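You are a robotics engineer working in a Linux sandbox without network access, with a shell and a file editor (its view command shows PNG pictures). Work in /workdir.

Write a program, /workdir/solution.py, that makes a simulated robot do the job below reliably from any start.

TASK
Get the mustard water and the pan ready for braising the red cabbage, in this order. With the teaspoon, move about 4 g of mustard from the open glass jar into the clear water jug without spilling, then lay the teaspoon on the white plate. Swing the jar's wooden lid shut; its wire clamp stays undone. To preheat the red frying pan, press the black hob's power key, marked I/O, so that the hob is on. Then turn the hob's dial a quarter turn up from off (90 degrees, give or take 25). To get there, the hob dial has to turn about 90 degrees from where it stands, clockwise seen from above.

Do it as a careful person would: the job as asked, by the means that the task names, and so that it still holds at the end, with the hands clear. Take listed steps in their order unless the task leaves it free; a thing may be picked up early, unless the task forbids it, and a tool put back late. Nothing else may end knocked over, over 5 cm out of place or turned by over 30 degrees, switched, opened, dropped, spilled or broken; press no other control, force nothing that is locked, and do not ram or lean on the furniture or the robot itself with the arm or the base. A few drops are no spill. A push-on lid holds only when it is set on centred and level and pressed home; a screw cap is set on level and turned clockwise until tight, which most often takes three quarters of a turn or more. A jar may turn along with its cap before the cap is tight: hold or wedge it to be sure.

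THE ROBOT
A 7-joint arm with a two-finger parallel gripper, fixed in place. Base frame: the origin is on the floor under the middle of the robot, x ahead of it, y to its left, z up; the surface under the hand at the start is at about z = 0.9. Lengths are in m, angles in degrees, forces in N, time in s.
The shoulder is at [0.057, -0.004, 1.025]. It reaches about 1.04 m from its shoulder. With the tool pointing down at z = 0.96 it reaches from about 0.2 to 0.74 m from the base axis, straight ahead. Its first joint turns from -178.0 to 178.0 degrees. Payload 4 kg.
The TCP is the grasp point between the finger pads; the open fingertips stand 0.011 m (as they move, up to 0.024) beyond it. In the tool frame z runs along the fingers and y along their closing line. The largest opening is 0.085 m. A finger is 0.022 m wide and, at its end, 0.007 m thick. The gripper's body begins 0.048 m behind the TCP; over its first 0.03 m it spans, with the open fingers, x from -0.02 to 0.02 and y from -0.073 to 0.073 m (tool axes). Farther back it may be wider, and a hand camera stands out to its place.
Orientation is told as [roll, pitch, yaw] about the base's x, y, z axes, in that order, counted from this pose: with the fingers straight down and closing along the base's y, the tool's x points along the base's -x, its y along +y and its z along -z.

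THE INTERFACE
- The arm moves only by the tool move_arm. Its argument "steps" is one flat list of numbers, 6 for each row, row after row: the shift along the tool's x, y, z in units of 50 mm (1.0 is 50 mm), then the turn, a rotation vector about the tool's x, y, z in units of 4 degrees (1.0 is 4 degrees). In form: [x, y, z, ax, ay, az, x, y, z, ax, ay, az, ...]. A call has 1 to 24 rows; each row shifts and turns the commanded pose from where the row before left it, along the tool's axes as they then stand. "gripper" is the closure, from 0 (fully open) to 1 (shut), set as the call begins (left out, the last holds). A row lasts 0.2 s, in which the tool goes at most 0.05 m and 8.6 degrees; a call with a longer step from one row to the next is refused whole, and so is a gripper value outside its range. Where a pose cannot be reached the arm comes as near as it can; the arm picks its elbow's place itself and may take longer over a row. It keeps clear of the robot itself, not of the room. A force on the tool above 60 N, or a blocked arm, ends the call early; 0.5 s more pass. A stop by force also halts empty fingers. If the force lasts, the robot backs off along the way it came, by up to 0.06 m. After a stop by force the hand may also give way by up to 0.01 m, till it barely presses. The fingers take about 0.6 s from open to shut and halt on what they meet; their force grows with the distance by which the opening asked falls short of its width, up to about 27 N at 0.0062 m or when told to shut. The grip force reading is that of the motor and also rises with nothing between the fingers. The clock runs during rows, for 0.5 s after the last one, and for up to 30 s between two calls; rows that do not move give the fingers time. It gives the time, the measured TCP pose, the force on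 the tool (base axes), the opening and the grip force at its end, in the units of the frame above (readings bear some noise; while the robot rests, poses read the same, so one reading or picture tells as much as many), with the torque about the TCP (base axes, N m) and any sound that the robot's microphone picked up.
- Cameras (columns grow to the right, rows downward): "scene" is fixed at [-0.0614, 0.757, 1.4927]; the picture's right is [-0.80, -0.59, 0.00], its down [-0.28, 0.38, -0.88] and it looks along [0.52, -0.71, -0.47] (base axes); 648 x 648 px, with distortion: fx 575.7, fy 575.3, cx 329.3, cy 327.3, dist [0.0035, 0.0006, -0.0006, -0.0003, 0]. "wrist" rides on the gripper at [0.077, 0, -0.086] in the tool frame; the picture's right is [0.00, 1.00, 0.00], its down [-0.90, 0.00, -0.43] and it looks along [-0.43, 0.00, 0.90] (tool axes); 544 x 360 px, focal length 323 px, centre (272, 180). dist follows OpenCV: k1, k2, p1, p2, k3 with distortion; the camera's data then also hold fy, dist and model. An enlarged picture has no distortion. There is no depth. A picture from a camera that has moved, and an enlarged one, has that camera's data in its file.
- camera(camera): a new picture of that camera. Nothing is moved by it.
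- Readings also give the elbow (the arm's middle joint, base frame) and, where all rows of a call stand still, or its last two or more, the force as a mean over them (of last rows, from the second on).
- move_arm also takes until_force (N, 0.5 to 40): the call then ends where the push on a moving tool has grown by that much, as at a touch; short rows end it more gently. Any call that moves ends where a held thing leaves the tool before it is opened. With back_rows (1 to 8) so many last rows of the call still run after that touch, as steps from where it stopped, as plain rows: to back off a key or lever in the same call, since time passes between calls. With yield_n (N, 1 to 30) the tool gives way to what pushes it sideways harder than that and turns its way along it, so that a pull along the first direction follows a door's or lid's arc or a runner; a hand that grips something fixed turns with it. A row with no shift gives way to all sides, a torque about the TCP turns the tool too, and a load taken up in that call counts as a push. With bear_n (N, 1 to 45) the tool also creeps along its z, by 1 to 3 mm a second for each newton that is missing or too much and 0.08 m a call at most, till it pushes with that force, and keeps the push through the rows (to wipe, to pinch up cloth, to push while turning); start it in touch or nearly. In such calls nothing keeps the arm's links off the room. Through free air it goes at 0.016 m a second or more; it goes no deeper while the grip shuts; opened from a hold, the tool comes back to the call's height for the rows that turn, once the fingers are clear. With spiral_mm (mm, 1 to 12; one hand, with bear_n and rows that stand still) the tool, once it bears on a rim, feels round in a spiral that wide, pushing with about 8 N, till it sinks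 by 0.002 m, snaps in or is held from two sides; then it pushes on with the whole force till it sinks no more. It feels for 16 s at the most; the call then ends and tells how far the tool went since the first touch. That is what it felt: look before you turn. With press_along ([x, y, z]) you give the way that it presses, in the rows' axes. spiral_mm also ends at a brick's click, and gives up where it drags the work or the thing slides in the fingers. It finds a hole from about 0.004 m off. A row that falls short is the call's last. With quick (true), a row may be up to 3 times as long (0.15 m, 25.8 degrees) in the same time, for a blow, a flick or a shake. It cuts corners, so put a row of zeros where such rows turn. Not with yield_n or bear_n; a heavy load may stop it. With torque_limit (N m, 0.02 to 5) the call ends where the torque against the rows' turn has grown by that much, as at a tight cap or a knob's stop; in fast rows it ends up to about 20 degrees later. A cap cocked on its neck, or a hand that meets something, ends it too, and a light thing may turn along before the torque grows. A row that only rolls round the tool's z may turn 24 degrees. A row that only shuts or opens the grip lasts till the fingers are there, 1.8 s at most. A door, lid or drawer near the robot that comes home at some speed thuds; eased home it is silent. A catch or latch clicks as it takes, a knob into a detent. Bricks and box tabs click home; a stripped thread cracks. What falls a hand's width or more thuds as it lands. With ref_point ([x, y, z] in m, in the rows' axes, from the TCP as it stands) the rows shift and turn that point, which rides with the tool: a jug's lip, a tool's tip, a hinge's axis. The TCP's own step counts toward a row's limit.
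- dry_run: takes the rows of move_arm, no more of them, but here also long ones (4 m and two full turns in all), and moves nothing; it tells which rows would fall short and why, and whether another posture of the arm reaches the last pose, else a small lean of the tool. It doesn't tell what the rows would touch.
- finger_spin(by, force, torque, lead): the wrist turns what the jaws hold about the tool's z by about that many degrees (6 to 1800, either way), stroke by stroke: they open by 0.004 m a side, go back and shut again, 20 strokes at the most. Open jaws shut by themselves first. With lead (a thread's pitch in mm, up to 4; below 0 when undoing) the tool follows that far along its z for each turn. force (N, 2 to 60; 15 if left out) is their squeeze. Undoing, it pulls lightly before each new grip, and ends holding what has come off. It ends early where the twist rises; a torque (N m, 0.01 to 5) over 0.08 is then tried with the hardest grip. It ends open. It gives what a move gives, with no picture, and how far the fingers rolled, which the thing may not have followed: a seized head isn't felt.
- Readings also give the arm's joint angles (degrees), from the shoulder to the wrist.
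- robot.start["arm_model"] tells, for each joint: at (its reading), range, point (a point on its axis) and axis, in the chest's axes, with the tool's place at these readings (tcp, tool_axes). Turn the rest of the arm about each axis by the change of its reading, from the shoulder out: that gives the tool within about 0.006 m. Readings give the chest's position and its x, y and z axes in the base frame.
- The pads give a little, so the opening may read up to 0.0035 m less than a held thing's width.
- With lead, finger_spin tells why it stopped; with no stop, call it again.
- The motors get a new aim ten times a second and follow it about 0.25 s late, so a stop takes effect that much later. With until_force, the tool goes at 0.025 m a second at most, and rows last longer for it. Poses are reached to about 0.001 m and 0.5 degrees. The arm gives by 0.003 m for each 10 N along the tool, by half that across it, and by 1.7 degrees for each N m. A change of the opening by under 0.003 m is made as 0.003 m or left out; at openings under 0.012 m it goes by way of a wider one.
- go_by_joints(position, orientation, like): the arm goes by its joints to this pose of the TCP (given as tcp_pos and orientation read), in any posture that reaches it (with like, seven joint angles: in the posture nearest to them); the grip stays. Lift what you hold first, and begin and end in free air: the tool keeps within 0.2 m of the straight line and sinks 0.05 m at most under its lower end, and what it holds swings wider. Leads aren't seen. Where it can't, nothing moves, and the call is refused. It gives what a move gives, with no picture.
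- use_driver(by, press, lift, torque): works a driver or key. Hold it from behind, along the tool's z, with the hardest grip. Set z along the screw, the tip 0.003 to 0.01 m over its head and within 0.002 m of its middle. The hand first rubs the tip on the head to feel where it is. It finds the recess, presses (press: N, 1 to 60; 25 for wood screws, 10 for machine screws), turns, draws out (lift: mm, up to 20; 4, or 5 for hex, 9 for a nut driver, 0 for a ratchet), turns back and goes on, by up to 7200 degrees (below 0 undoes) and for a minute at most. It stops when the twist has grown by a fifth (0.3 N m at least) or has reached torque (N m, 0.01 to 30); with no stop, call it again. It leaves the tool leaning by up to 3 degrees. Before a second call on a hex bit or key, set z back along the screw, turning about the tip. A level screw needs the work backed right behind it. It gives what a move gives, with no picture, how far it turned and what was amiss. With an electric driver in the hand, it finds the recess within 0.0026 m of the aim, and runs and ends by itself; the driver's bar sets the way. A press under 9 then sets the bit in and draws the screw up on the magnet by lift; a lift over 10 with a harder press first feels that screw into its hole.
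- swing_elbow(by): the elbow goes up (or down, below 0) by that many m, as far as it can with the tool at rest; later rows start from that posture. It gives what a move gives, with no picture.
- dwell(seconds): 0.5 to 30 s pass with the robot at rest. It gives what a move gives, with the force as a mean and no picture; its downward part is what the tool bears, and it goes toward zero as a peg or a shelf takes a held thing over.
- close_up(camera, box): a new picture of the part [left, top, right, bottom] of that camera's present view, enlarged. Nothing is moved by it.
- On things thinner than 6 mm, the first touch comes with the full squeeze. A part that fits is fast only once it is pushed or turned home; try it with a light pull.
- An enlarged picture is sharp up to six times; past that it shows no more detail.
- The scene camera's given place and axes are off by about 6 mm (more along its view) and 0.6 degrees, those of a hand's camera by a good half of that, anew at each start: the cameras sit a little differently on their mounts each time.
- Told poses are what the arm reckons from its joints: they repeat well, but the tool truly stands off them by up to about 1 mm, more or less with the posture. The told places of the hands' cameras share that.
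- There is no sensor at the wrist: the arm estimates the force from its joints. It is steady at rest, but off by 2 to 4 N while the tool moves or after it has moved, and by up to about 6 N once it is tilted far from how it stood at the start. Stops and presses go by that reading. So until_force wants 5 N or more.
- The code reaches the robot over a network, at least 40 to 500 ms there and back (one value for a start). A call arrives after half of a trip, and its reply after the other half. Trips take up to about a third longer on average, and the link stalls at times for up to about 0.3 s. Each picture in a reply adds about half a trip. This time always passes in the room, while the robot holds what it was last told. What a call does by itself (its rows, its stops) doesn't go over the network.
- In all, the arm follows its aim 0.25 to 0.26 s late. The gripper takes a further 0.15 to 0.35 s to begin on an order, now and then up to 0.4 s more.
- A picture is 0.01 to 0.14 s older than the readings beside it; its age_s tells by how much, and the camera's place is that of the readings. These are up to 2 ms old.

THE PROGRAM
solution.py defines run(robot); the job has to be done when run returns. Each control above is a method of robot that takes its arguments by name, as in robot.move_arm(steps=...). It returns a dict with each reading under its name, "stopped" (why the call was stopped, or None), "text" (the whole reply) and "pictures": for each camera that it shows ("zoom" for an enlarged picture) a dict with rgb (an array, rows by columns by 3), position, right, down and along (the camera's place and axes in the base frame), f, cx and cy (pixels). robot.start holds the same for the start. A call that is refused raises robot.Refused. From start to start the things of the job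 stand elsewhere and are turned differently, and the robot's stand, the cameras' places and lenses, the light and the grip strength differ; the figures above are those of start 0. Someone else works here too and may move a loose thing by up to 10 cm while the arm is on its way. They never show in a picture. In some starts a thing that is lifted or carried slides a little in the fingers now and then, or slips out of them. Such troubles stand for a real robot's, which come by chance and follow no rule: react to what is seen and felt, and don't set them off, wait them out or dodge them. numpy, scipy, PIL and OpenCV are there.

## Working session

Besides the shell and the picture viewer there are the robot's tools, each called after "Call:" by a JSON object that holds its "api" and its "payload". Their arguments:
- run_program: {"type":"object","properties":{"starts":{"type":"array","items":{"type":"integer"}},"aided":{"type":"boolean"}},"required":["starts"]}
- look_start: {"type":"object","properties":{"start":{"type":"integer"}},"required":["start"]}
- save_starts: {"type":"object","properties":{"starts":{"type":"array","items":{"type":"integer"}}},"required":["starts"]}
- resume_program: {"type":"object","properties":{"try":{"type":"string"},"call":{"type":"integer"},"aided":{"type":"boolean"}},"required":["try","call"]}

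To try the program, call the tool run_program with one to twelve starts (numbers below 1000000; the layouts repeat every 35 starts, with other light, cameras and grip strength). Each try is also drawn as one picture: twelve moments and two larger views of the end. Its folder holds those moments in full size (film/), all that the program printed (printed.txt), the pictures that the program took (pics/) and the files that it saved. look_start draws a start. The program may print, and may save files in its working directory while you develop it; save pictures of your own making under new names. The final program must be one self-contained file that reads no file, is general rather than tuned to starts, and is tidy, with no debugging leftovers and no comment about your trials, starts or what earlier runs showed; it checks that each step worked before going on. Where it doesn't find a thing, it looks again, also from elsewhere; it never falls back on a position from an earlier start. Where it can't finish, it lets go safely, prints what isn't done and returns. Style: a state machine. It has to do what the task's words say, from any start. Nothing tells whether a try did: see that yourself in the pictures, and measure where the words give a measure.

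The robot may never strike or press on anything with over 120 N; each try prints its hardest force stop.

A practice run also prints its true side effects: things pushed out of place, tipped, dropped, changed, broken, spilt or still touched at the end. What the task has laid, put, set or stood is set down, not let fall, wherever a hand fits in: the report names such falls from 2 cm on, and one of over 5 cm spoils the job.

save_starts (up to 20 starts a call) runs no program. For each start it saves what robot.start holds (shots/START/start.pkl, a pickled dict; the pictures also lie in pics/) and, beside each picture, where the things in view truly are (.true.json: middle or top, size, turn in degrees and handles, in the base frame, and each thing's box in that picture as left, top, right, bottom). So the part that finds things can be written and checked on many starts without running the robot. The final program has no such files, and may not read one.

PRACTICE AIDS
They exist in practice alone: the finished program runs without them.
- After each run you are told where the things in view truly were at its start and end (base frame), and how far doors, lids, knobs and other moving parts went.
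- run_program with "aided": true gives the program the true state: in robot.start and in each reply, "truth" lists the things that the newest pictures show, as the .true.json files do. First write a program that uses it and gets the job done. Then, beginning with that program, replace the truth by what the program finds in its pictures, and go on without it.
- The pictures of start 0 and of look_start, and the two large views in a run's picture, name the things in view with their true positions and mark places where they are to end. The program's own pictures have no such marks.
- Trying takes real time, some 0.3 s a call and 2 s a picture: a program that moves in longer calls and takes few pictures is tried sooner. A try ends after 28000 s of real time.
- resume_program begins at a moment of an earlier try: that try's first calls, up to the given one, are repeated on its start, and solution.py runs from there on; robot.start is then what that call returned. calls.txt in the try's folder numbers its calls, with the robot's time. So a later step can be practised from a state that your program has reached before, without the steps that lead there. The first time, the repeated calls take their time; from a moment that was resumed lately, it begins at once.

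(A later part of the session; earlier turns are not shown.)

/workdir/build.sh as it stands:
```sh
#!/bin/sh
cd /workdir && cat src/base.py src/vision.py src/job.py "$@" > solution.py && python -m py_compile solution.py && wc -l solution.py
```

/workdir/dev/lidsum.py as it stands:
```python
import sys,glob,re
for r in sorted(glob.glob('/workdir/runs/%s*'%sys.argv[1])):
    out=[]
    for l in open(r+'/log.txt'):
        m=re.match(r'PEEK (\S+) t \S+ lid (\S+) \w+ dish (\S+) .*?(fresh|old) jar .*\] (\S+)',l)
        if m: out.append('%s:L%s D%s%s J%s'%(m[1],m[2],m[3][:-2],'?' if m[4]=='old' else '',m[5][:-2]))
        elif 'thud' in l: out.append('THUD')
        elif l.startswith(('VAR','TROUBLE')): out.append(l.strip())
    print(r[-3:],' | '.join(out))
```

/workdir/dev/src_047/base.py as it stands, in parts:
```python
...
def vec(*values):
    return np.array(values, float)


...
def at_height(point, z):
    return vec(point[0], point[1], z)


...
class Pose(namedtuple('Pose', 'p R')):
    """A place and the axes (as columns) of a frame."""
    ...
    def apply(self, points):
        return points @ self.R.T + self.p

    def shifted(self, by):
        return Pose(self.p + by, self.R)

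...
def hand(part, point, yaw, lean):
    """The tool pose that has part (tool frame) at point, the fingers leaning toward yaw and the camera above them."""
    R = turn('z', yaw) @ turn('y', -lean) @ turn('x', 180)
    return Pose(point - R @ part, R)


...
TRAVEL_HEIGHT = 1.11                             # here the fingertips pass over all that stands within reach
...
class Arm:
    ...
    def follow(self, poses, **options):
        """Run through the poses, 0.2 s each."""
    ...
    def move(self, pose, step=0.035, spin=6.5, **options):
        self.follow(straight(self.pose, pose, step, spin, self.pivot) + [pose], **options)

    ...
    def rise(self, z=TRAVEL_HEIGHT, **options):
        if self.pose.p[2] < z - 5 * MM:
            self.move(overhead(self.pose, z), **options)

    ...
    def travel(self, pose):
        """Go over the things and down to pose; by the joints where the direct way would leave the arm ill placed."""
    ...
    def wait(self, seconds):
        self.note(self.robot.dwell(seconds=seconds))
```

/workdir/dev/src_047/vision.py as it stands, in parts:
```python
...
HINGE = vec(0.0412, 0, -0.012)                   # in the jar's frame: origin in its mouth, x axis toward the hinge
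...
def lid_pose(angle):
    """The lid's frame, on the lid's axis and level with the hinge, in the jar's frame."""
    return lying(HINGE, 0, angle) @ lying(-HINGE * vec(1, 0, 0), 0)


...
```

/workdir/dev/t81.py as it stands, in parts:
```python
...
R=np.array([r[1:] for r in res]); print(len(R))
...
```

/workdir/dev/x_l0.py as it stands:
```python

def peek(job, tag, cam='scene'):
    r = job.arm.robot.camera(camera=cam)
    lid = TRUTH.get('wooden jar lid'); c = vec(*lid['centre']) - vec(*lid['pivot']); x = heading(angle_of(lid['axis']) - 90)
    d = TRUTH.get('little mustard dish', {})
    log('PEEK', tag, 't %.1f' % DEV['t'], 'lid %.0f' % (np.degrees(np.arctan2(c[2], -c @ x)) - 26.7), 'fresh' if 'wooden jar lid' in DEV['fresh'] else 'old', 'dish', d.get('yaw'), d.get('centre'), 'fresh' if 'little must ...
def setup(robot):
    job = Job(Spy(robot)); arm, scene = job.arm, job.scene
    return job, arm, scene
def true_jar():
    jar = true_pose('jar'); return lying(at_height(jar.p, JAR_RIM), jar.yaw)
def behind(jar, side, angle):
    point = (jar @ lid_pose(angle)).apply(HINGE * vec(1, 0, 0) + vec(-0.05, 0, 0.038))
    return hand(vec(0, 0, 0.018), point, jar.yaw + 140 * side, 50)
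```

Call:
{"api": "run_program", "payload": {"starts": [805,806,807,808,809,810,811,812,813,814,815,816], "aided": true}}

```text
start 805: the program ran to its end; ended at 52 s after 17 calls; force stops 0; side effects: none; picture: runs/072_start805/film.png
truly, at the start (base frame, m): teaspoon middle [0.26, 0.294, 0.907], turned -101.0 degrees; clip-top mustard jar middle [0.65, 0.351, 0.957], turned -76.0 degrees; water jug middle [0.329, 0.067, 0.972], turned -115.0 degrees; side plate middle [0.344, -0.195, 0.91], turned 3.0 degrees; wooden jar lid middle [0.67, 0.272, 1.022], turned to 125.0 degrees (shut 0.0, open 125.0); hob power key middle [0.587, -0.145, 0.952], slid to -0.0 (shut 0.0, open 0.002); hob dial middle [0.587, -0.335, 0.965], turned to 0.0 degrees (shut 0.0, open 235.0); silicone turner middle [0.647, -0.015, 0.908], turned 180.0 degrees
truly, at the end (base frame, m): teaspoon middle [0.26, 0.294, 0.907], turned -101.0 degrees; clip-top mustard jar middle [0.65, 0.351, 0.957], turned -76.0 degrees; water jug middle [0.329, 0.067, 0.972], turned -115.0 degrees; side plate middle [0.344, -0.195, 0.91], turned 3.0 degrees; wooden jar lid middle [0.65, 0.35, 1.021], turned to -0.0 degrees (shut 0.0, open 125.0); hob power key middle [0.587, -0.145, 0.952], slid to -0.0 (shut 0.0, open 0.002); hob dial middle [0.587, -0.335, 0.965], turned to 0.0 degrees (shut 0.0, open 235.0); wire clamp lever middle [0.637, 0.401, 1.017], turned to 153.0 degrees (shut 0.0, open 155.0); wire clamp loop middle [0.634, 0.413, 1.005], turned to 235.0 degrees (shut 0.0, open 235.0); wire clamp bow middle [0.631, 0.427, 1.006], slid to -0.0 (shut 0.0, open 0.009); heap of mustard middle [0.595, 0.294, 0.927]; hot dog bun middle [0.656, 0.24, 0.931];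 frankfurter sausage middle [0.65, 0.247, 0.927]; little mustard dish middle [0.594, 0.293, 0.918], turned -102.0 degrees; burlap cloth middle [0.664, 0.329, 0.901], its own corners [[0.467, 0.436, 0.901], [0.617, 0.109, 0.901], [0.862, 0.222, 0.901], [0.715, 0.55, 0.901]], 100% lying open; silicone turner middle [0.647, -0.015, 0.908], turned 180.0 degrees
truly, parts that move: wooden jar lid turns from 0 (shut) to 125 (open) degrees: 125 at the start, -0 to 125 on the way, -0 at the end; hob power key slides from 0 (shut) to 2 (open) mm: -0 at the start, -0 to -0 on the way, -0 at the end; hob dial turns from 0 (shut) to 235 (open) degrees: 0 at the start, 0 to 0 on the way, 0 at the end; wire clamp lever turns from 0 (shut) to 155 (open) degrees: 155 at the start, 153 to 155 on the way, 153 at the end; wire clamp loop turns from 0 (shut) to 235 (open) degrees: 235 at the start, 235 to 235 on the way, 235 at the end; wire clamp bow slides from 0 (shut) to 9 (open) mm: -0 at the start, -0 to -0 on the way, -0 at the end

start 806: the program ran to its end; ended at 48 s after 17 calls; force stops 0; side effects: none; picture: runs/072_start806/film.png
truly, at the start (base frame, m): teaspoon middle [0.329, 0.429, 0.907], turned 22.0 degrees; clip-top mustard jar middle [0.65, 0.351, 0.957], turned -76.0 degrees; water jug middle [0.32, 0.128, 0.972], turned -171.0 degrees; side plate middle [0.38, -0.205, 0.91], turned -172.0 degrees; wooden jar lid middle [0.67, 0.272, 1.022], turned to 125.0 degrees (shut 0.0, open 125.0); hob power key middle [0.587, -0.145, 0.952], slid to -0.0 (shut 0.0, open 0.002); hob dial middle [0.587, -0.335, 0.965], turned to 0.0 degrees (shut 0.0, open 235.0); silicone turner middle [0.647, -0.015, 0.908], turned 180.0 degrees
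truly, at the end (base frame, m): teaspoon middle [0.329, 0.429, 0.907], turned 22.0 degrees; clip-top mustard jar middle [0.65, 0.351, 0.957], turned -75.0 degrees; water jug middle [0.32, 0.128, 0.972], turned -171.0 degrees; side plate middle [0.38, -0.205, 0.91], turned -172.0 degrees; wooden jar lid middle [0.65, 0.35, 1.021], turned to -0.0 degrees (shut 0.0, open 125.0); hob power key middle [0.587, -0.145, 0.952], slid to -0.0 (shut 0.0, open 0.002); hob dial middle [0.587, -0.335, 0.965], turned to 0.0 degrees (shut 0.0, open 235.0); wire clamp lever middle [0.637, 0.401, 1.016], turned to 152.1 degrees (shut 0.0, open 155.0); wire clamp loop middle [0.634, 0.413, 1.005], turned to 235.0 degrees (shut 0.0, open 235.0); wire clamp bow middle [0.63, 0.427, 1.005], slid to -0.0 (shut 0.0, open 0.009); heap of mustard middle [0.595, 0.304, 0.927]; hot dog bun middle [0.656, 0.24, 0.931]; frankfurter sausage middle [0.65, 0.247, 0.927]; little mustard dish middle [0.594, 0.304, 0.918], turned -172.0 degrees; burlap cloth middle [0.664, 0.329, 0.901], its own corners [[0.467, 0.436, 0.901], [0.617, 0.109, 0.901], [0.862, 0.222, 0.901], [0.715, 0.55, 0.901]], 100% lying open; silicone turner middle [0.647, -0.015, 0.908], turned 180.0 degrees
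truly, parts that move: wooden jar lid turns from 0 (shut) to 125 (open) degrees: 125 at the start, -0 to 125 on the way, -0 at the end; hob power key slides from 0 (shut) to 2 (open) mm: -0 at the start, -0 to -0 on the way, -0 at the end; hob dial turns from 0 (shut) to 235 (open) degrees: 0 at the start, 0 to 0 on the way, 0 at the end; wire clamp lever turns from 0 (shut) to 155 (open) degrees: 155 at the start, 152.1 to 155 on the way, 152.1 at the end; wire clamp loop turns from 0 (shut) to 235 (open) degrees: 235 at the start, 235 to 235 on the way, 235 at the end; wire clamp bow slides from 0 (shut) to 9 (open) mm: -0 at the start, -0 to -0 on the way, -0 at the end

start 807: the program ran to its end; ended at 49 s after 17 calls; force stops 0; side effects: none; picture: runs/072_start807/film.png
truly, at the start (base frame, m): teaspoon middle [0.296, 0.474, 0.907], turned -48.0 degrees; clip-top mustard jar middle [0.65, 0.351, 0.957], turned -76.0 degrees; water jug middle [0.316, 0.108, 0.972], turned -161.0 degrees; side plate middle [0.348, -0.113, 0.91], turned -91.0 degrees; wooden jar lid middle [0.67, 0.272, 1.022], turned to 125.0 degrees (shut 0.0, open 125.0); hob power key middle [0.587, -0.145, 0.952], slid to -0.0 (shut 0.0, open 0.002); hob dial middle [0.587, -0.335, 0.965], turned to 0.0 degrees (shut 0.0, open 235.0); silicone turner middle [0.647, -0.015, 0.908], turned 180.0 degrees; heap of mustard middle [0.595, 0.294, 0.927]; little mustard dish middle [0.595, 0.293, 0.918], turned -92.0 degrees; hot dog bun middle [0.656, 0.24, 0.931]; frankfurter sausage middle [0.65, 0.247, 0.927]
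truly, at the end (base frame, m): teaspoon middle [0.296, 0.474, 0.907], turned -48.0 degrees; clip-top mustard jar middle [0.65, 0.351, 0.957], turned -76.0 degrees; water jug middle [0.316, 0.108, 0.972], turned -161.0 degrees; side plate middle [0.348, -0.113, 0.91], turned -91.0 degrees; wooden jar lid middle [0.65, 0.35, 1.021], turned to -0.0 degrees (shut 0.0, open 125.0); hob dial middle [0.587, -0.335, 0.965], turned to 0.0 degrees (shut 0.0, open 235.0); wire clamp lever middle [0.637, 0.401, 1.016], turned to 152.1 degrees (shut 0.0, open 155.0); wire clamp loop middle [0.634, 0.413, 1.005], turned to 235.0 degrees (shut 0.0, open 235.0); wire clamp bow middle [0.63, 0.427, 1.005], slid to -0.0 (shut 0.0, open 0.009); heap of mustard middle [0.602, 0.294, 0.927]; hot dog bun middle [0.656, 0.24, 0.931]; frankfurter sausage middle [0.65, 0.247, 0.927]; little mustard dish middle [0.603, 0.294, 0.918], turned -16.0 degrees; burlap cloth middle [0.664, 0.329, 0.901], its own corners [[0.467, 0.436, 0.901], [0.617, 0.109, 0.901], [0.862, 0.222, 0.901], [0.715, 0.55, 0.901]], 100% lying open; silicone turner middle [0.647, -0.015, 0.908], turned 180.0 degrees
truly, parts that move: wooden jar lid turns from 0 (shut) to 125 (open) degrees: 125 at the start, -0 to 125 on the way, -0 at the end; hob power key slides from 0 (shut) to 2 (open) mm: -0 at the start, -0 to -0 on the way, -0 at the end; hob dial turns from 0 (shut) to 235 (open) degrees: 0 at the start, 0 to 0 on the way, 0 at the end; wire clamp lever turns from 0 (shut) to 155 (open) degrees: 155 at the start, 152.1 to 155 on the way, 152.1 at the end; wire clamp loop turns from 0 (shut) to 235 (open) degrees: 235 at the start, 235 to 235 on the way, 235 at the end; wire clamp bow slides from 0 (shut) to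 9 (open) mm: -0 at the start, -0 to -0 on the way, -0 at the end

start 808: the program ran to its end; ended at 47 s after 17 calls; force stops 0; side effects: none; picture: runs/072_start808/film.png
truly, at the start (base frame, m): teaspoon middle [0.283, 0.319, 0.907], turned 121.0 degrees; clip-top mustard jar middle [0.65, 0.351, 0.957], turned -76.0 degrees; water jug middle [0.344, 0.088, 0.972], turned -54.0 degrees; side plate middle [0.36, -0.311, 0.91], turned -38.0 degrees; wooden jar lid middle [0.67, 0.272, 1.022], turned to 125.0 degrees (shut 0.0, open 125.0); hob power key middle [0.587, -0.145, 0.952], slid to -0.0 (shut 0.0, open 0.002); hob dial middle [0.587, -0.335, 0.965], turned to 0.0 degrees (shut 0.0, open 235.0); silicone turner middle [0.647, -0.015, 0.908], turned 180.0 degrees; heap of mustard middle [0.595, 0.294, 0.927]; hot dog bun middle [0.656, 0.24, 0.931]; little mustard dish middle [0.595, 0.293, 0.918], turned -92.0 degrees; frankfurter sausage middle [0.65, 0.247, 0.927]
truly, at the end (base frame, m): teaspoon middle [0.283, 0.319, 0.907], turned 121.0 degrees; clip-top mustard jar middle [0.65, 0.351, 0.957], turned -76.0 degrees; water jug middle [0.344, 0.088, 0.972], turned -54.0 degrees; side plate middle [0.36, -0.311, 0.91], turned -38.0 degrees; wooden jar lid middle [0.65, 0.35, 1.021], turned to -0.0 degrees (shut 0.0, open 125.0); hob power key middle [0.587, -0.145, 0.952], slid to -0.0 (shut 0.0, open 0.002); hob dial middle [0.587, -0.335, 0.965], turned to 0.0 degrees (shut 0.0, open 235.0); wire clamp lever middle [0.637, 0.401, 1.017], turned to 152.8 degrees (shut 0.0, open 155.0); wire clamp loop middle [0.634, 0.413, 1.005], turned to 235.0 degrees (shut 0.0, open 235.0); wire clamp bow middle [0.631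, 0.427, 1.006], slid to -0.0 (shut 0.0, open 0.009); heap of mustard middle [0.602, 0.305, 0.927]; hot dog bun middle [0.656, 0.24, 0.931]; frankfurter sausage middle [0.65, 0.247, 0.927]; little mustard dish middle [0.602, 0.305, 0.918], turned 111.0 degrees; burlap cloth middle [0.664, 0.329, 0.901], its own corners [[0.467, 0.436, 0.901], [0.617, 0.109, 0.901], [0.862, 0.222, 0.901], [0.715, 0.55, 0.901]], 100% lying open; silicone turner middle [0.647, -0.015, 0.908], turned 180.0 degrees
truly, parts that move: wooden jar lid turns from 0 (shut) to 125 (open) degrees: 125 at the start, -0 to 125 on the way, -0 at the end; hob power key slides from 0 (shut) to 2 (open) mm: -0 at the start, -0 to -0 on the way, -0 at the end; hob dial turns from 0 (shut) to 235 (open) degrees: 0 at the start, 0 to 0 on the way, 0 at the end; wire clamp lever turns from 0 (shut) to 155 (open) degrees: 155 at the start, 152.8 to 155 on the way, 152.8 at the end; wire clamp loop turns from 0 (shut) to 235 (open) degrees: 235 at the start, 235 to 235 on the way, 235 at the end; wire clamp bow slides from 0 (shut) to 9 (open) mm: -0 at the start, -0 to -0 on the way, -0 at the end

start 809: the program ran to its end; ended at 55 s after 17 calls; force stops 0; side effects: none; picture: runs/072_start809/film.png
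truly, at the start (base frame, m): teaspoon middle [0.372, 0.604, 0.907], turned 148.0 degrees; clip-top mustard jar middle [0.65, 0.401, 0.957], turned -76.0 degrees; water jug middle [0.378, 0.202, 0.972], turned 1.0 degrees; side plate middle [0.4, -0.192, 0.91], turned -25.0 degrees; wooden jar lid middle [0.67, 0.322, 1.022], turned to 125.0 degrees (shut 0.0, open 125.0); hob power key middle [0.587, -0.095, 0.952], slid to -0.0 (shut 0.0, open 0.002); hob dial middle [0.587, -0.285, 0.965], turned to 0.0 degrees (shut 0.0, open 235.0); silicone turner middle [0.647, 0.035, 0.908], turned -180.0 degrees
truly, at the end (base frame, m): teaspoon middle [0.372, 0.604, 0.907], turned 148.0 degrees; clip-top mustard jar middle [0.65, 0.401, 0.957], turned -76.0 degrees; water jug middle [0.378, 0.202, 0.972], turned 1.0 degrees; side plate middle [0.4, -0.192, 0.91], turned -25.0 degrees; wooden jar lid middle [0.65, 0.4, 1.021], turned to -0.0 degrees (shut 0.0, open 125.0); hob power key middle [0.587, -0.095, 0.952], slid to -0.0 (shut 0.0, open 0.002); hob dial middle [0.587, -0.285, 0.965], turned to 0.0 degrees (shut 0.0, open 235.0); wire clamp lever middle [0.637, 0.451, 1.017], turned to 153.0 degrees (shut 0.0, open 155.0); wire clamp loop middle [0.634, 0.463, 1.005], turned to 235.0 degrees (shut 0.0, open 235.0); wire clamp bow middle [0.63, 0.477, 1.006], slid to -0.0 (shut 0.0, open 0.009); heap of mustard middle [0.595, 0.344, 0.927]; hot dog bun middle [0.656, 0.29, 0.931]; frankfurter sausage middle [0.65, 0.297, 0.927]; little mustard dish middle [0.595, 0.343, 0.918], turned -97.0 degrees; burlap cloth middle [0.664, 0.379, 0.901], its own corners [[0.467, 0.486, 0.901], [0.617, 0.159, 0.901], [0.862, 0.272, 0.901], [0.715, 0.6, 0.901]], 100% lying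 open; silicone turner middle [0.647, 0.035, 0.908], turned -180.0 degrees
truly, parts that move: wooden jar lid turns from 0 (shut) to 125 (open) degrees: 125 at the start, -0 to 125 on the way, -0 at the end; hob power key slides from 0 (shut) to 2 (open) mm: -0 at the start, -0 to -0 on the way, -0 at the end; hob dial turns from 0 (shut) to 235 (open) degrees: 0 at the start, 0 to 0 on the way, 0 at the end; wire clamp lever turns from 0 (shut) to 155 (open) degrees: 155 at the start, 153 to 155 on the way, 153 at the end; wire clamp loop turns from 0 (shut) to 235 (open) degrees: 235 at the start, 235 to 235 on the way, 235 at the end; wire clamp bow slides from 0 (shut) to 9 (open) mm: -0 at the start, -0 to -0 on the way, -0 at the end

start 810: the program ran to its end; ended at 48 s after 17 calls; force stops 0; side effects: none; picture: runs/072_start810/film.png
truly, at the start (base frame, m): teaspoon middle [0.416, 0.401, 0.907], turned -95.0 degrees; clip-top mustard jar middle [0.7, 0.351, 0.957], turned -76.0 degrees; water jug middle [0.352, 0.007, 0.972], turned 100.0 degrees; side plate middle [0.439, -0.278, 0.91], turned -144.0 degrees; wooden jar lid middle [0.72, 0.272, 1.022], turned to 125.0 degrees (shut 0.0, open 125.0); hob power key middle [0.637, -0.145, 0.952], slid to -0.0 (shut 0.0, open 0.002); hob dial middle [0.637, -0.335, 0.965], turned to 0.0 degrees (shut 0.0, open 235.0); silicone turner middle [0.697, -0.015, 0.908], turned 180.0 degrees
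truly, at the end (base frame, m): teaspoon middle [0.416, 0.401, 0.907], turned -95.0 degrees; clip-top mustard jar middle [0.7, 0.351, 0.957], turned -76.0 degrees; water jug middle [0.352, 0.007, 0.972], turned 100.0 degrees; side plate middle [0.439, -0.278, 0.91], turned -144.0 degrees; wooden jar lid middle [0.7, 0.35, 1.021], turned to -0.0 degrees (shut 0.0, open 125.0); hob power key middle [0.637, -0.145, 0.952], slid to -0.0 (shut 0.0, open 0.002); hob dial middle [0.637, -0.335, 0.965], turned to 0.0 degrees (shut 0.0, open 235.0); wire clamp lever middle [0.687, 0.401, 1.017], turned to 152.8 degrees (shut 0.0, open 155.0); wire clamp loop middle [0.684, 0.413, 1.005], turned to 235.0 degrees (shut 0.0, open 235.0); wire clamp bow middle [0.681, 0.427, 1.006], slid to -0.0 (shut 0.0, open 0.009); heap of mustard middle [0.645, 0.294, 0.927]; hot dog bun middle [0.706, 0.24, 0.931]; frankfurter sausage middle [0.7, 0.247, 0.927]; little mustard dish middle [0.645, 0.293, 0.918], turned -99.0 degrees; burlap cloth middle [0.714, 0.329, 0.901], its own corners [[0.517, 0.436, 0.901], [0.667, 0.109, 0.901], [0.912, 0.222, 0.901], [0.765, 0.55, 0.901]], 100% lying open; red cabbage shred middle [0.976, 0.099, 0.938], turned -142.0 degrees
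truly, parts that move: wooden jar lid turns from 0 (shut) to 125 (open) degrees: 125 at the start, -0 to 125 on the way, -0 at the end; hob power key slides from 0 (shut) to 2 (open) mm: -0 at the start, -0 to -0 on the way, -0 at the end; hob dial turns from 0 (shut) to 235 (open) degrees: 0 at the start, 0 to 0 on the way, 0 at the end; wire clamp lever turns from 0 (shut) to 155 (open) degrees: 155 at the start, 152.8 to 155 on the way, 152.8 at the end; wire clamp loop turns from 0 (shut) to 235 (open) degrees: 235 at the start, 235 to 235 on the way, 235 at the end; wire clamp bow slides from 0 (shut) to 9 (open) mm: -0 at the start, -0 to -0 on the way, -0 at the end

start 811: the program ran to its end; ended at 47 s after 17 calls; force stops 0; side effects: none; picture: runs/072_start811/film.png
truly, at the start (base frame, m): teaspoon middle [0.299, 0.5, 0.907], turned -66.0 degrees; clip-top mustard jar middle [0.65, 0.401, 0.957], turned -76.0 degrees; water jug middle [0.318, 0.043, 0.972], turned -23.0 degrees; side plate middle [0.364, -0.321, 0.91], turned 33.0 degrees; wooden jar lid middle [0.67, 0.322, 1.022], turned to 125.0 degrees (shut 0.0, open 125.0); hob power key middle [0.587, -0.095, 0.952], slid to -0.0 (shut 0.0, open 0.002); hob dial middle [0.587, -0.285, 0.965], turned to 0.0 degrees (shut 0.0, open 235.0); silicone turner middle [0.648, 0.035, 0.908], turned 180.0 degrees
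truly, at the end (base frame, m): teaspoon middle [0.299, 0.5, 0.907], turned -66.0 degrees; clip-top mustard jar middle [0.65, 0.401, 0.957], turned -77.0 degrees; water jug middle [0.318, 0.043, 0.972], turned -23.0 degrees; side plate middle [0.364, -0.321, 0.91], turned 33.0 degrees; wooden jar lid middle [0.651, 0.4, 1.022], turned to -0.0 degrees (shut 0.0, open 125.0); hob dial middle [0.587, -0.285, 0.965], turned to 0.0 degrees (shut 0.0, open 235.0); wire clamp lever middle [0.638, 0.451, 1.017], turned to 153.1 degrees (shut 0.0, open 155.0); wire clamp loop middle [0.635, 0.463, 1.005], turned to 235.0 degrees (shut 0.0, open 235.0); wire clamp bow middle [0.632, 0.477, 1.006], slid to -0.0 (shut 0.0, open 0.009); heap of mustard middle [0.593, 0.343, 0.927]; hot dog bun middle [0.656, 0.29, 0.931]; frankfurter sausage middle [0.65, 0.297, 0.927]; little mustard dish middle [0.593, 0.343, 0.918], turned -105.0 degrees; burlap cloth middle [0.664, 0.379, 0.901], its own corners [[0.467, 0.486, 0.901], [0.617, 0.159, 0.901], [0.862, 0.272, 0.901], [0.715, 0.6, 0.901]], 100% lying open; silicone turner middle [0.648, 0.035, 0.908], turned 180.0 degrees
truly, parts that move: wooden jar lid turns from 0 (shut) to 125 (open) degrees: 125 at the start, -0 to 125 on the way, -0 at the end; hob power key slides from 0 (shut) to 2 (open) mm: -0 at the start, -0 to -0 on the way, -0 at the end; hob dial turns from 0 (shut) to 235 (open) degrees: 0 at the start, 0 to 0 on the way, 0 at the end; wire clamp lever turns from 0 (shut) to 155 (open) degrees: 155 at the start, 153.1 to 155 on the way, 153.1 at the end; wire clamp loop turns from 0 (shut) to 235 (open) degrees: 235 at the start, 235 to 235 on the way, 235 at the end; wire clamp bow slides from 0 (shut) to 9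 (open) mm: -0 at the start, -0 to -0 on the way, -0 at the end

start 812: the program ran to its end; ended at 46 s after 17 calls; force stops 0; side effects: none; picture: runs/072_start812/film.png
truly, at the start (base frame, m): teaspoon middle [0.241, 0.399, 0.907], turned 85.0 degrees; clip-top mustard jar middle [0.65, 0.351, 0.957], turned -76.0 degrees; water jug middle [0.334, 0.111, 0.972], turned 121.0 degrees; side plate middle [0.362, -0.226, 0.91], turned 35.0 degrees; wooden jar lid middle [0.67, 0.272, 1.022], turned to 125.0 degrees (shut 0.0, open 125.0); hob power key middle [0.587, -0.145, 0.952], slid to -0.0 (shut 0.0, open 0.002); hob dial middle [0.587, -0.335, 0.965], turned to 0.0 degrees (shut 0.0, open 235.0); silicone turner middle [0.647, -0.015, 0.908], turned 180.0 degrees
truly, at the end (base frame, m): teaspoon middle [0.241, 0.399, 0.907], turned 85.0 degrees; clip-top mustard jar middle [0.65, 0.351, 0.957], turned -77.0 degrees; water jug middle [0.334, 0.111, 0.972], turned 121.0 degrees; side plate middle [0.362, -0.226, 0.91], turned 35.0 degrees; wooden jar lid middle [0.651, 0.35, 1.021], turned to -0.0 degrees (shut 0.0, open 125.0); hob dial middle [0.587, -0.335, 0.965], turned to 0.0 degrees (shut 0.0, open 235.0); wire clamp lever middle [0.638, 0.402, 1.017], turned to 153.0 degrees (shut 0.0, open 155.0); wire clamp loop middle [0.636, 0.414, 1.005], turned to 235.0 degrees (shut 0.0, open 235.0); wire clamp bow middle [0.632, 0.428, 1.006], slid to -0.0 (shut 0.0, open 0.009); heap of mustard middle [0.594, 0.294, 0.927]; hot dog bun middle [0.656, 0.24, 0.931]; frankfurter sausage middle [0.65, 0.247, 0.927]; little mustard dish middle [0.593, 0.294, 0.918], turned -104.0 degrees; burlap cloth middle [0.664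, 0.329, 0.901], its own corners [[0.467, 0.436, 0.901], [0.617, 0.109, 0.901], [0.862, 0.222, 0.901], [0.715, 0.55, 0.901]], 100% lying open; silicone turner middle [0.647, -0.015, 0.908], turned 180.0 degrees; red cabbage shred middle [0.925, 0.078, 0.959], turned -137.0 degrees
truly, parts that move: wooden jar lid turns from 0 (shut) to 125 (open) degrees: 125 at the start, -0 to 125 on the way, -0 at the end; hob power key slides from 0 (shut) to 2 (open) mm: -0 at the start, -0 to -0 on the way, -0 at the end; hob dial turns from 0 (shut) to 235 (open) degrees: 0 at the start, 0 to 0 on the way, 0 at the end; wire clamp lever turns from 0 (shut) to 155 (open) degrees: 155 at the start, 153 to 155 on the way, 153 at the end; wire clamp loop turns from 0 (shut) to 235 (open) degrees: 235 at the start, 235 to 235 on the way, 235 at the end; wire clamp bow slides from 0 (shut) to 9 (open) mm: -0 at the start, -0 to -0 on the way, -0 at the end

start 813: the program ran to its end; ended at 49 s after 17 calls; force stops 0; side effects: none; picture: runs/072_start813/film.png
truly, at the start (base frame, m): teaspoon middle [0.232, 0.472, 0.907], turned 56.0 degrees; clip-top mustard jar middle [0.65, 0.401, 0.957], turned -76.0 degrees; water jug middle [0.346, 0.157, 0.972], turned 158.0 degrees; side plate middle [0.35, -0.187, 0.91], turned 99.0 degrees; wooden jar lid middle [0.67, 0.322, 1.022], turned to 125.0 degrees (shut 0.0, open 125.0); hob power key middle [0.587, -0.095, 0.952], slid to -0.0 (shut 0.0, open 0.002); hob dial middle [0.587, -0.285, 0.965], turned to 0.0 degrees (shut 0.0, open 235.0); silicone turner middle [0.648, 0.035, 0.908], turned 180.0 degrees
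truly, at the end (base frame, m): teaspoon middle [0.232, 0.472, 0.907], turned 56.0 degrees; clip-top mustard jar middle [0.65, 0.401, 0.957], turned -75.0 degrees; water jug middle [0.346, 0.157, 0.972], turned 158.0 degrees; side plate middle [0.35, -0.187, 0.91], turned 99.0 degrees; wooden jar lid middle [0.65, 0.4, 1.021], turned to -0.0 degrees (shut 0.0, open 125.0); hob power key middle [0.587, -0.095, 0.952], slid to -0.0 (shut 0.0, open 0.002); hob dial middle [0.587, -0.285, 0.965], turned to 0.0 degrees (shut 0.0, open 235.0); wire clamp lever middle [0.637, 0.451, 1.016], turned to 152.1 degrees (shut 0.0, open 155.0); wire clamp loop middle [0.634, 0.463, 1.005], turned to 235.0 degrees (shut 0.0, open 235.0); wire clamp bow middle [0.63, 0.477, 1.005], slid to -0.0 (shut 0.0, open 0.009); hot dog bun middle [0.656, 0.29, 0.931]; heap of mustard middle [0.583, 0.34, 0.927]; frankfurter sausage middle [0.65, 0.297, 0.927]; little mustard dish middle [0.583, 0.34, 0.918], turned 142.0 degrees; burlap cloth middle [0.664, 0.379, 0.901], its own corners [[0.467, 0.486, 0.901], [0.617, 0.159, 0.901], [0.862, 0.272, 0.901], [0.715, 0.6, 0.901]], 100% lying open; silicone turner middle [0.648, 0.035, 0.908], turned 180.0 degrees
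truly, parts that move: wooden jar lid turns from 0 (shut) to 125 (open) degrees: 125 at the start, -0 to 125 on the way, -0 at the end; hob power key slides from 0 (shut) to 2 (open) mm: -0 at the start, -0 to -0 on the way, -0 at the end; hob dial turns from 0 (shut) to 235 (open) degrees: 0 at the start, 0 to 0 on the way, 0 at the end; wire clamp lever turns from 0 (shut) to 155 (open) degrees: 155 at the start, 152.1 to 155 on the way, 152.1 at the end; wire clamp loop turns from 0 (shut) to 235 (open) degrees: 235 at the start, 235 to 235 on the way, 235 at the end; wire clamp bow slides from 0 (shut) to 9 (open) mm: -0 at the start, -0 to -0 on the way, -0 at the end

start 814: the program ran to its end; ended at 42 s after 16 calls; force stops 0; side effects: none; picture: runs/072_start814/film.png
truly, at the start (base frame, m): teaspoon middle [0.406, 0.401, 0.907], turned 96.0 degrees; clip-top mustard jar middle [0.65, 0.351, 0.957], turned -76.0 degrees; water jug middle [0.366, 0.105, 0.972], turned -94.0 degrees; side plate middle [0.371, -0.192, 0.91], turned 174.0 degrees; wooden jar lid middle [0.67, 0.272, 1.022], turned to 125.0 degrees (shut 0.0, open 125.0); hob power key middle [0.587, -0.145, 0.952], slid to -0.0 (shut 0.0, open 0.002); hob dial middle [0.587, -0.335, 0.965], turned to 0.0 degrees (shut 0.0, open 235.0); heap of mustard middle [0.595, 0.294, 0.927]; little mustard dish middle [0.595, 0.293, 0.918], turned -92.0 degrees; frankfurter sausage middle [0.65, 0.247, 0.927]; wire clamp lever middle [0.637, 0.401, 1.017], turned to 155.0 degrees (shut 0.0, open 155.0); hot dog bun middle [0.656, 0.24, 0.931]; wire clamp bow middle [0.63, 0.427, 1.007], slid to -0.0 (shut 0.0, open 0.009)
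truly, at the end (base frame, m): teaspoon middle [0.406, 0.401, 0.907], turned 96.0 degrees; clip-top mustard jar middle [0.65, 0.351, 0.957], turned -75.0 degrees; water jug middle [0.366, 0.105, 0.972], turned -94.0 degrees; side plate middle [0.371, -0.192, 0.91], turned 174.0 degrees; wooden jar lid middle [0.65, 0.35, 1.021], turned to -0.0 degrees (shut 0.0, open 125.0); hob power key middle [0.587, -0.145, 0.952], slid to -0.0 (shut 0.0, open 0.002); hob dial middle [0.587, -0.335, 0.965], turned to 0.0 degrees (shut 0.0, open 235.0); wire clamp lever middle [0.637, 0.401, 1.017], turned to 152.9 degrees (shut 0.0, open 155.0); wire clamp loop middle [0.633, 0.413, 1.005], turned to 235.0 degrees (shut 0.0, open 235.0); wire clamp bow middle [0.63, 0.427, 1.006], slid to -0.0 (shut 0.0, open 0.009); heap of mustard middle [0.595, 0.294, 0.927]; hot dog bun middle [0.656, 0.24, 0.931]; frankfurter sausage middle [0.65, 0.247, 0.927]; little mustard dish middle [0.595, 0.293, 0.918], turned -99.0 degrees; burlap cloth middle [0.664, 0.329, 0.901], its own corners [[0.467, 0.436, 0.901], [0.617, 0.109, 0.901], [0.862, 0.222, 0.901], [0.715, 0.55, 0.901]], 100% lying open; silicone turner middle [0.647, -0.015, 0.908], turned 180.0 degrees
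truly, parts that move: wooden jar lid turns from 0 (shut) to 125 (open) degrees: 125 at the start, -0 to 125 on the way, -0 at the end; hob power key slides from 0 (shut) to 2 (open) mm: -0 at the start, -0 to -0 on the way, -0 at the end; hob dial turns from 0 (shut) to 235 (open) degrees: 0 at the start, 0 to 0 on the way, 0 at the end; wire clamp lever turns from 0 (shut) to 155 (open) degrees: 155 at the start, 152.9 to 155 on the way, 152.9 at the end; wire clamp bow slides from 0 (shut) to 9 (open) mm: -0 at the start, -0 to -0 on the way, -0 at the end; wire clamp loop turns from 0 (shut) to 235 (open) degrees: 235 at the start, 235 to 235 on the way, 235 at the end

start 815: the program ran to its end; ended at 42 s after 16 calls; force stops 0; side effects: none; picture: runs/072_start815/film.png
truly, at the start (base frame, m): teaspoon middle [0.343, 0.405, 0.907], turned 142.0 degrees; clip-top mustard jar middle [0.65, 0.351, 0.957], turned -76.0 degrees; water jug middle [0.327, 0.206, 0.972], turned -13.0 degrees; side plate middle [0.393, -0.252, 0.91], turned 13.0 degrees; wooden jar lid middle [0.67, 0.272, 1.022], turned to 125.0 degrees (shut 0.0, open 125.0); hob power key middle [0.587, -0.145, 0.952], slid to -0.0 (shut 0.0, open 0.002); hob dial middle [0.587, -0.335, 0.965], turned to 0.0 degrees (shut 0.0, open 235.0); heap of mustard middle [0.595, 0.294, 0.927]; wire clamp lever middle [0.637, 0.401, 1.017], turned to 155.0 degrees (shut 0.0, open 155.0); little mustard dish middle [0.595, 0.293, 0.918], turned -92.0 degrees; wire clamp loop middle [0.634, 0.413, 1.006], turned to 235.0 degrees (shut 0.0, open 235.0); wire clamp bow middle [0.63, 0.427, 1.007], slid to -0.0 (shut 0.0, open 0.009)
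truly, at the end (base frame, m): teaspoon middle [0.343, 0.405, 0.907], turned 142.0 degrees; clip-top mustard jar middle [0.65, 0.351, 0.957], turned -76.0 degrees; water jug middle [0.327, 0.206, 0.972], turned -13.0 degrees; side plate middle [0.393, -0.252, 0.91], turned 13.0 degrees; wooden jar lid middle [0.65, 0.35, 1.021], turned to -0.0 degrees (shut 0.0, open 125.0); hob power key middle [0.587, -0.145, 0.952], slid to -0.0 (shut 0.0, open 0.002); hob dial middle [0.587, -0.335, 0.965], turned to 0.0 degrees (shut 0.0, open 235.0); wire clamp lever middle [0.637, 0.401, 1.017], turned to 153.1 degrees (shut 0.0, open 155.0); wire clamp loop middle [0.634, 0.413, 1.005], turned to 235.0 degrees (shut 0.0, open 235.0); wire clamp bow middle [0.631, 0.427, 1.006], slid to -0.0 (shut 0.0, open 0.009); heap of mustard middle [0.595, 0.294, 0.927]; hot dog bun middle [0.656, 0.24, 0.931]; frankfurter sausage middle [0.65, 0.247, 0.927]; little mustard dish middle [0.595, 0.293, 0.918], turned -94.0 degrees; burlap cloth middle [0.664, 0.329, 0.901], its own corners [[0.467, 0.436, 0.901], [0.617, 0.109, 0.901], [0.862, 0.222, 0.901], [0.715, 0.55, 0.901]], 100% lying open; red cabbage shred middle [0.926, 0.099, 0.938], turned -142.0 degrees
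truly, parts that move: wooden jar lid turns from 0 (shut) to 125 (open) degrees: 125 at the start, -0 to 125 on the way, -0 at the end; hob power key slides from 0 (shut) to 2 (open) mm: -0 at the start, -0 to -0 on the way, -0 at the end; hob dial turns from 0 (shut) to 235 (open) degrees: 0 at the start, 0 to 0 on the way, 0 at the end; wire clamp lever turns from 0 (shut) to 155 (open) degrees: 155 at the start, 153.1 to 155 on the way, 153.1 at the end; wire clamp loop turns from 0 (shut) to 235 (open) degrees: 235 at the start, 235 to 235 on the way, 235 at the end; wire clamp bow slides from 0 (shut) to 9 (open) mm: -0 at the start, -0 to -0 on the way, -0 at the end

start 816: the program ran to its end; ended at 44 s after 17 calls; force stops 0; side effects: none; picture: runs/072_start816/film.png
truly, at the start (base frame, m): teaspoon middle [0.435, 0.257, 0.907], turned -21.0 degrees; clip-top mustard jar middle [0.7, 0.301, 0.957], turned -76.0 degrees; water jug middle [0.343, -0.015, 0.972], turned -101.0 degrees; side plate middle [0.437, -0.247, 0.91], turned -99.0 degrees; wooden jar lid middle [0.72, 0.222, 1.022], turned to 125.0 degrees (shut 0.0, open 125.0); hob power key middle [0.637, -0.195, 0.952], slid to -0.0 (shut 0.0, open 0.002); hob dial middle [0.637, -0.385, 0.965], turned to 0.0 degrees (shut 0.0, open 235.0); heap of mustard middle [0.645, 0.244, 0.927]; little mustard dish middle [0.645, 0.243, 0.918], turned -92.0 degrees; wire clamp lever middle [0.687, 0.351, 1.017], turned to 155.0 degrees (shut 0.0, open 155.0); frankfurter sausage middle [0.7, 0.197, 0.927]; hot dog bun middle [0.706, 0.19, 0.931]
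truly, at the end (base frame, m): teaspoon middle [0.435, 0.257, 0.907], turned -21.0 degrees; clip-top mustard jar middle [0.7, 0.301, 0.957], turned -76.0 degrees; water jug middle [0.343, -0.015, 0.972], turned -101.0 degrees; side plate middle [0.437, -0.247, 0.91], turned -99.0 degrees; wooden jar lid middle [0.7, 0.3, 1.022], turned to -0.0 degrees (shut 0.0, open 125.0); hob power key middle [0.637, -0.195, 0.952], slid to -0.0 (shut 0.0, open 0.002); hob dial middle [0.637, -0.385, 0.965], turned to 0.0 degrees (shut 0.0, open 235.0); wire clamp lever middle [0.687, 0.351, 1.017], turned to 152.9 degrees (shut 0.0, open 155.0); wire clamp loop middle [0.684, 0.363, 1.005], turned to 235.0 degrees (shut 0.0, open 235.0); wire clamp bow middle [0.68, 0.377, 1.006], slid to -0.0 (shut 0.0, open 0.009); heap of mustard middle [0.645, 0.244, 0.927]; hot dog bun middle [0.706, 0.19, 0.931]; frankfurter sausage middle [0.7, 0.197, 0.927]; little mustard dish middle [0.644, 0.243, 0.918], turned -101.0 degrees; burlap cloth middle [0.714, 0.279, 0.901], its own corners [[0.517, 0.386, 0.901], [0.667, 0.059, 0.901], [0.912, 0.172, 0.901], [0.765, 0.5, 0.901]], 100% lying open; silicone turner middle [0.697, -0.065, 0.908], turned 180.0 degrees
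truly, parts that move: wooden jar lid turns from 0 (shut) to 125 (open) degrees: 125 at the start, -0 to 125 on the way, -0 at the end; hob power key slides from 0 (shut) to 2 (open) mm: -0 at the start, -0 to -0 on the way, -0 at the end; hob dial turns from 0 (shut) to 235 (open) degrees: 0 at the start, 0 to 0 on the way, 0 at the end; wire clamp lever turns from 0 (shut) to 155 (open) degrees: 155 at the start, 152.9 to 155 on the way, 152.9 at the end; wire clamp bow slides from 0 (shut) to 9 (open) mm: -0 at the start, -0 to -0 on the way, -0 at the end; wire clamp loop turns from 0 (shut) to 235 (open) degrees: 235 at the start, 235 to 235 on the way, 235 at the end
```

```bash
cd /workdir && cp final_047.py solution.py; python3 dev/lidsum.py 072
```

```text
805 before:L126 D-92 J-76 | 100:L98 D-98 J-76 | 62:L65 D-101 J-76 | THUD | 38:L-0 D-102 J-76 | end:L-0 D-102 J-76
806 before:L126 D-92 J-76 | 100:L98 D29 J-75 | 62:L65 D-18 J-75 | THUD | 38:L-0 D57 J-75 | end:L-0 D-79? J-75
807 before:L126 D-92 J-76 | 100:L98 D152 J-76 | 62:L63 D-58 J-76 | THUD | 38:L-0 D-35 J-76 | end:L-0 D37 J-76
808 before:L126 D-92 J-76 | 100:L98 D-98 J-76 | 62:L65 D-31 J-76 | THUD | 38:L-0 D111 J-76 | end:L-0 D111 J-76
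809 before:L126 D-92 J-76 | 100:L100 D-93 J-76 | 62:L65 D-95 J-76 | THUD | 38:L-0 D-97 J-76 | end:L-0 D-97 J-76
810 before:L126 D-92 J-76 | 100:L96 D-95 J-76 | 62:L63 D-97 J-76 | THUD | 38:L-0 D-99 J-76 | end:L-0 D-99 J-76
811 before:L126 D-92 J-76 | 100:L98 D-104 J-76 | 62:L65 D-105 J-77 | THUD | 38:L1 D-105 J-77 | end:L1 D-105 J-77
812 before:L126 D-92 J-76 | 100:L98 D-100 J-77 | 62:L63 D-102 J-77 | THUD | 38:L-0 D-104 J-77 | end:L-0 D-104 J-77
813 before:L126 D-92 J-76 | 100:L98 D152 J-75 | 62:L63 D-165 J-75 | THUD | 38:L-0 D-37 J-75 | end:L-0 D-172 J-75
814 before:L126 D-92 J-76 | 100:L98 D-93 J-76 | 62:L65 D-97 J-75 | THUD | 38:L-0 D-99 J-75 | end:L-0 D-99 J-75
815 before:L126 D-92 J-76 | 100:L98 D-94 J-76 | 62:L65 D-94 J-76 | THUD | 38:L-0 D-94 J-76 | end:L-0 D-94 J-76
816 before:L126 D-92 J-76 | 100:L99 D-97 J-76 | 62:L65 D-99 J-76 | THUD | 38:L1 D-101 J-76 | end:L1 D-101 J-76
```

```bash
cd /workdir && cat > dev/x_l5.py <<'E'
def behind(jar, side, angle):
    point = (jar @ lid_pose(angle)).apply(HINGE * vec(1, 0, 0) + vec(-0.054, 0, 0.038))
    return hand(vec(0, 0, 0.018), point, jar.yaw + 140 * side, 50)
def run(robot):
    job, arm, scene = setup(robot); jar = true_jar(); side = 1
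    outside = behind(jar, side, 142).shifted(0.04 * jar.R[:, 0])
    arm.travel(Pose(at_height(outside.p, TRAVEL_HEIGHT), outside.R))
    peek(job, 'before', 'wrist'); jar = true_jar()
    arm.move(behind(jar, side, 142).shifted(0.04 * jar.R[:, 0]), step=0.02, gripper=1.0)
    arm.move(behind(jar, side, 142), step=0.01)
    arm.follow([behind(jar, side, angle) for angle in (116, 89, 62, 35, 35)])
    peek(job, 35, 'wrist')
    arm.rise(gripper=0.0)
    arm.wait(3); peek(job, 'end')
E
./build.sh dev/hook.py dev/x_l0.py dev/x_l5.py
```

```text
1664 solution.py
```

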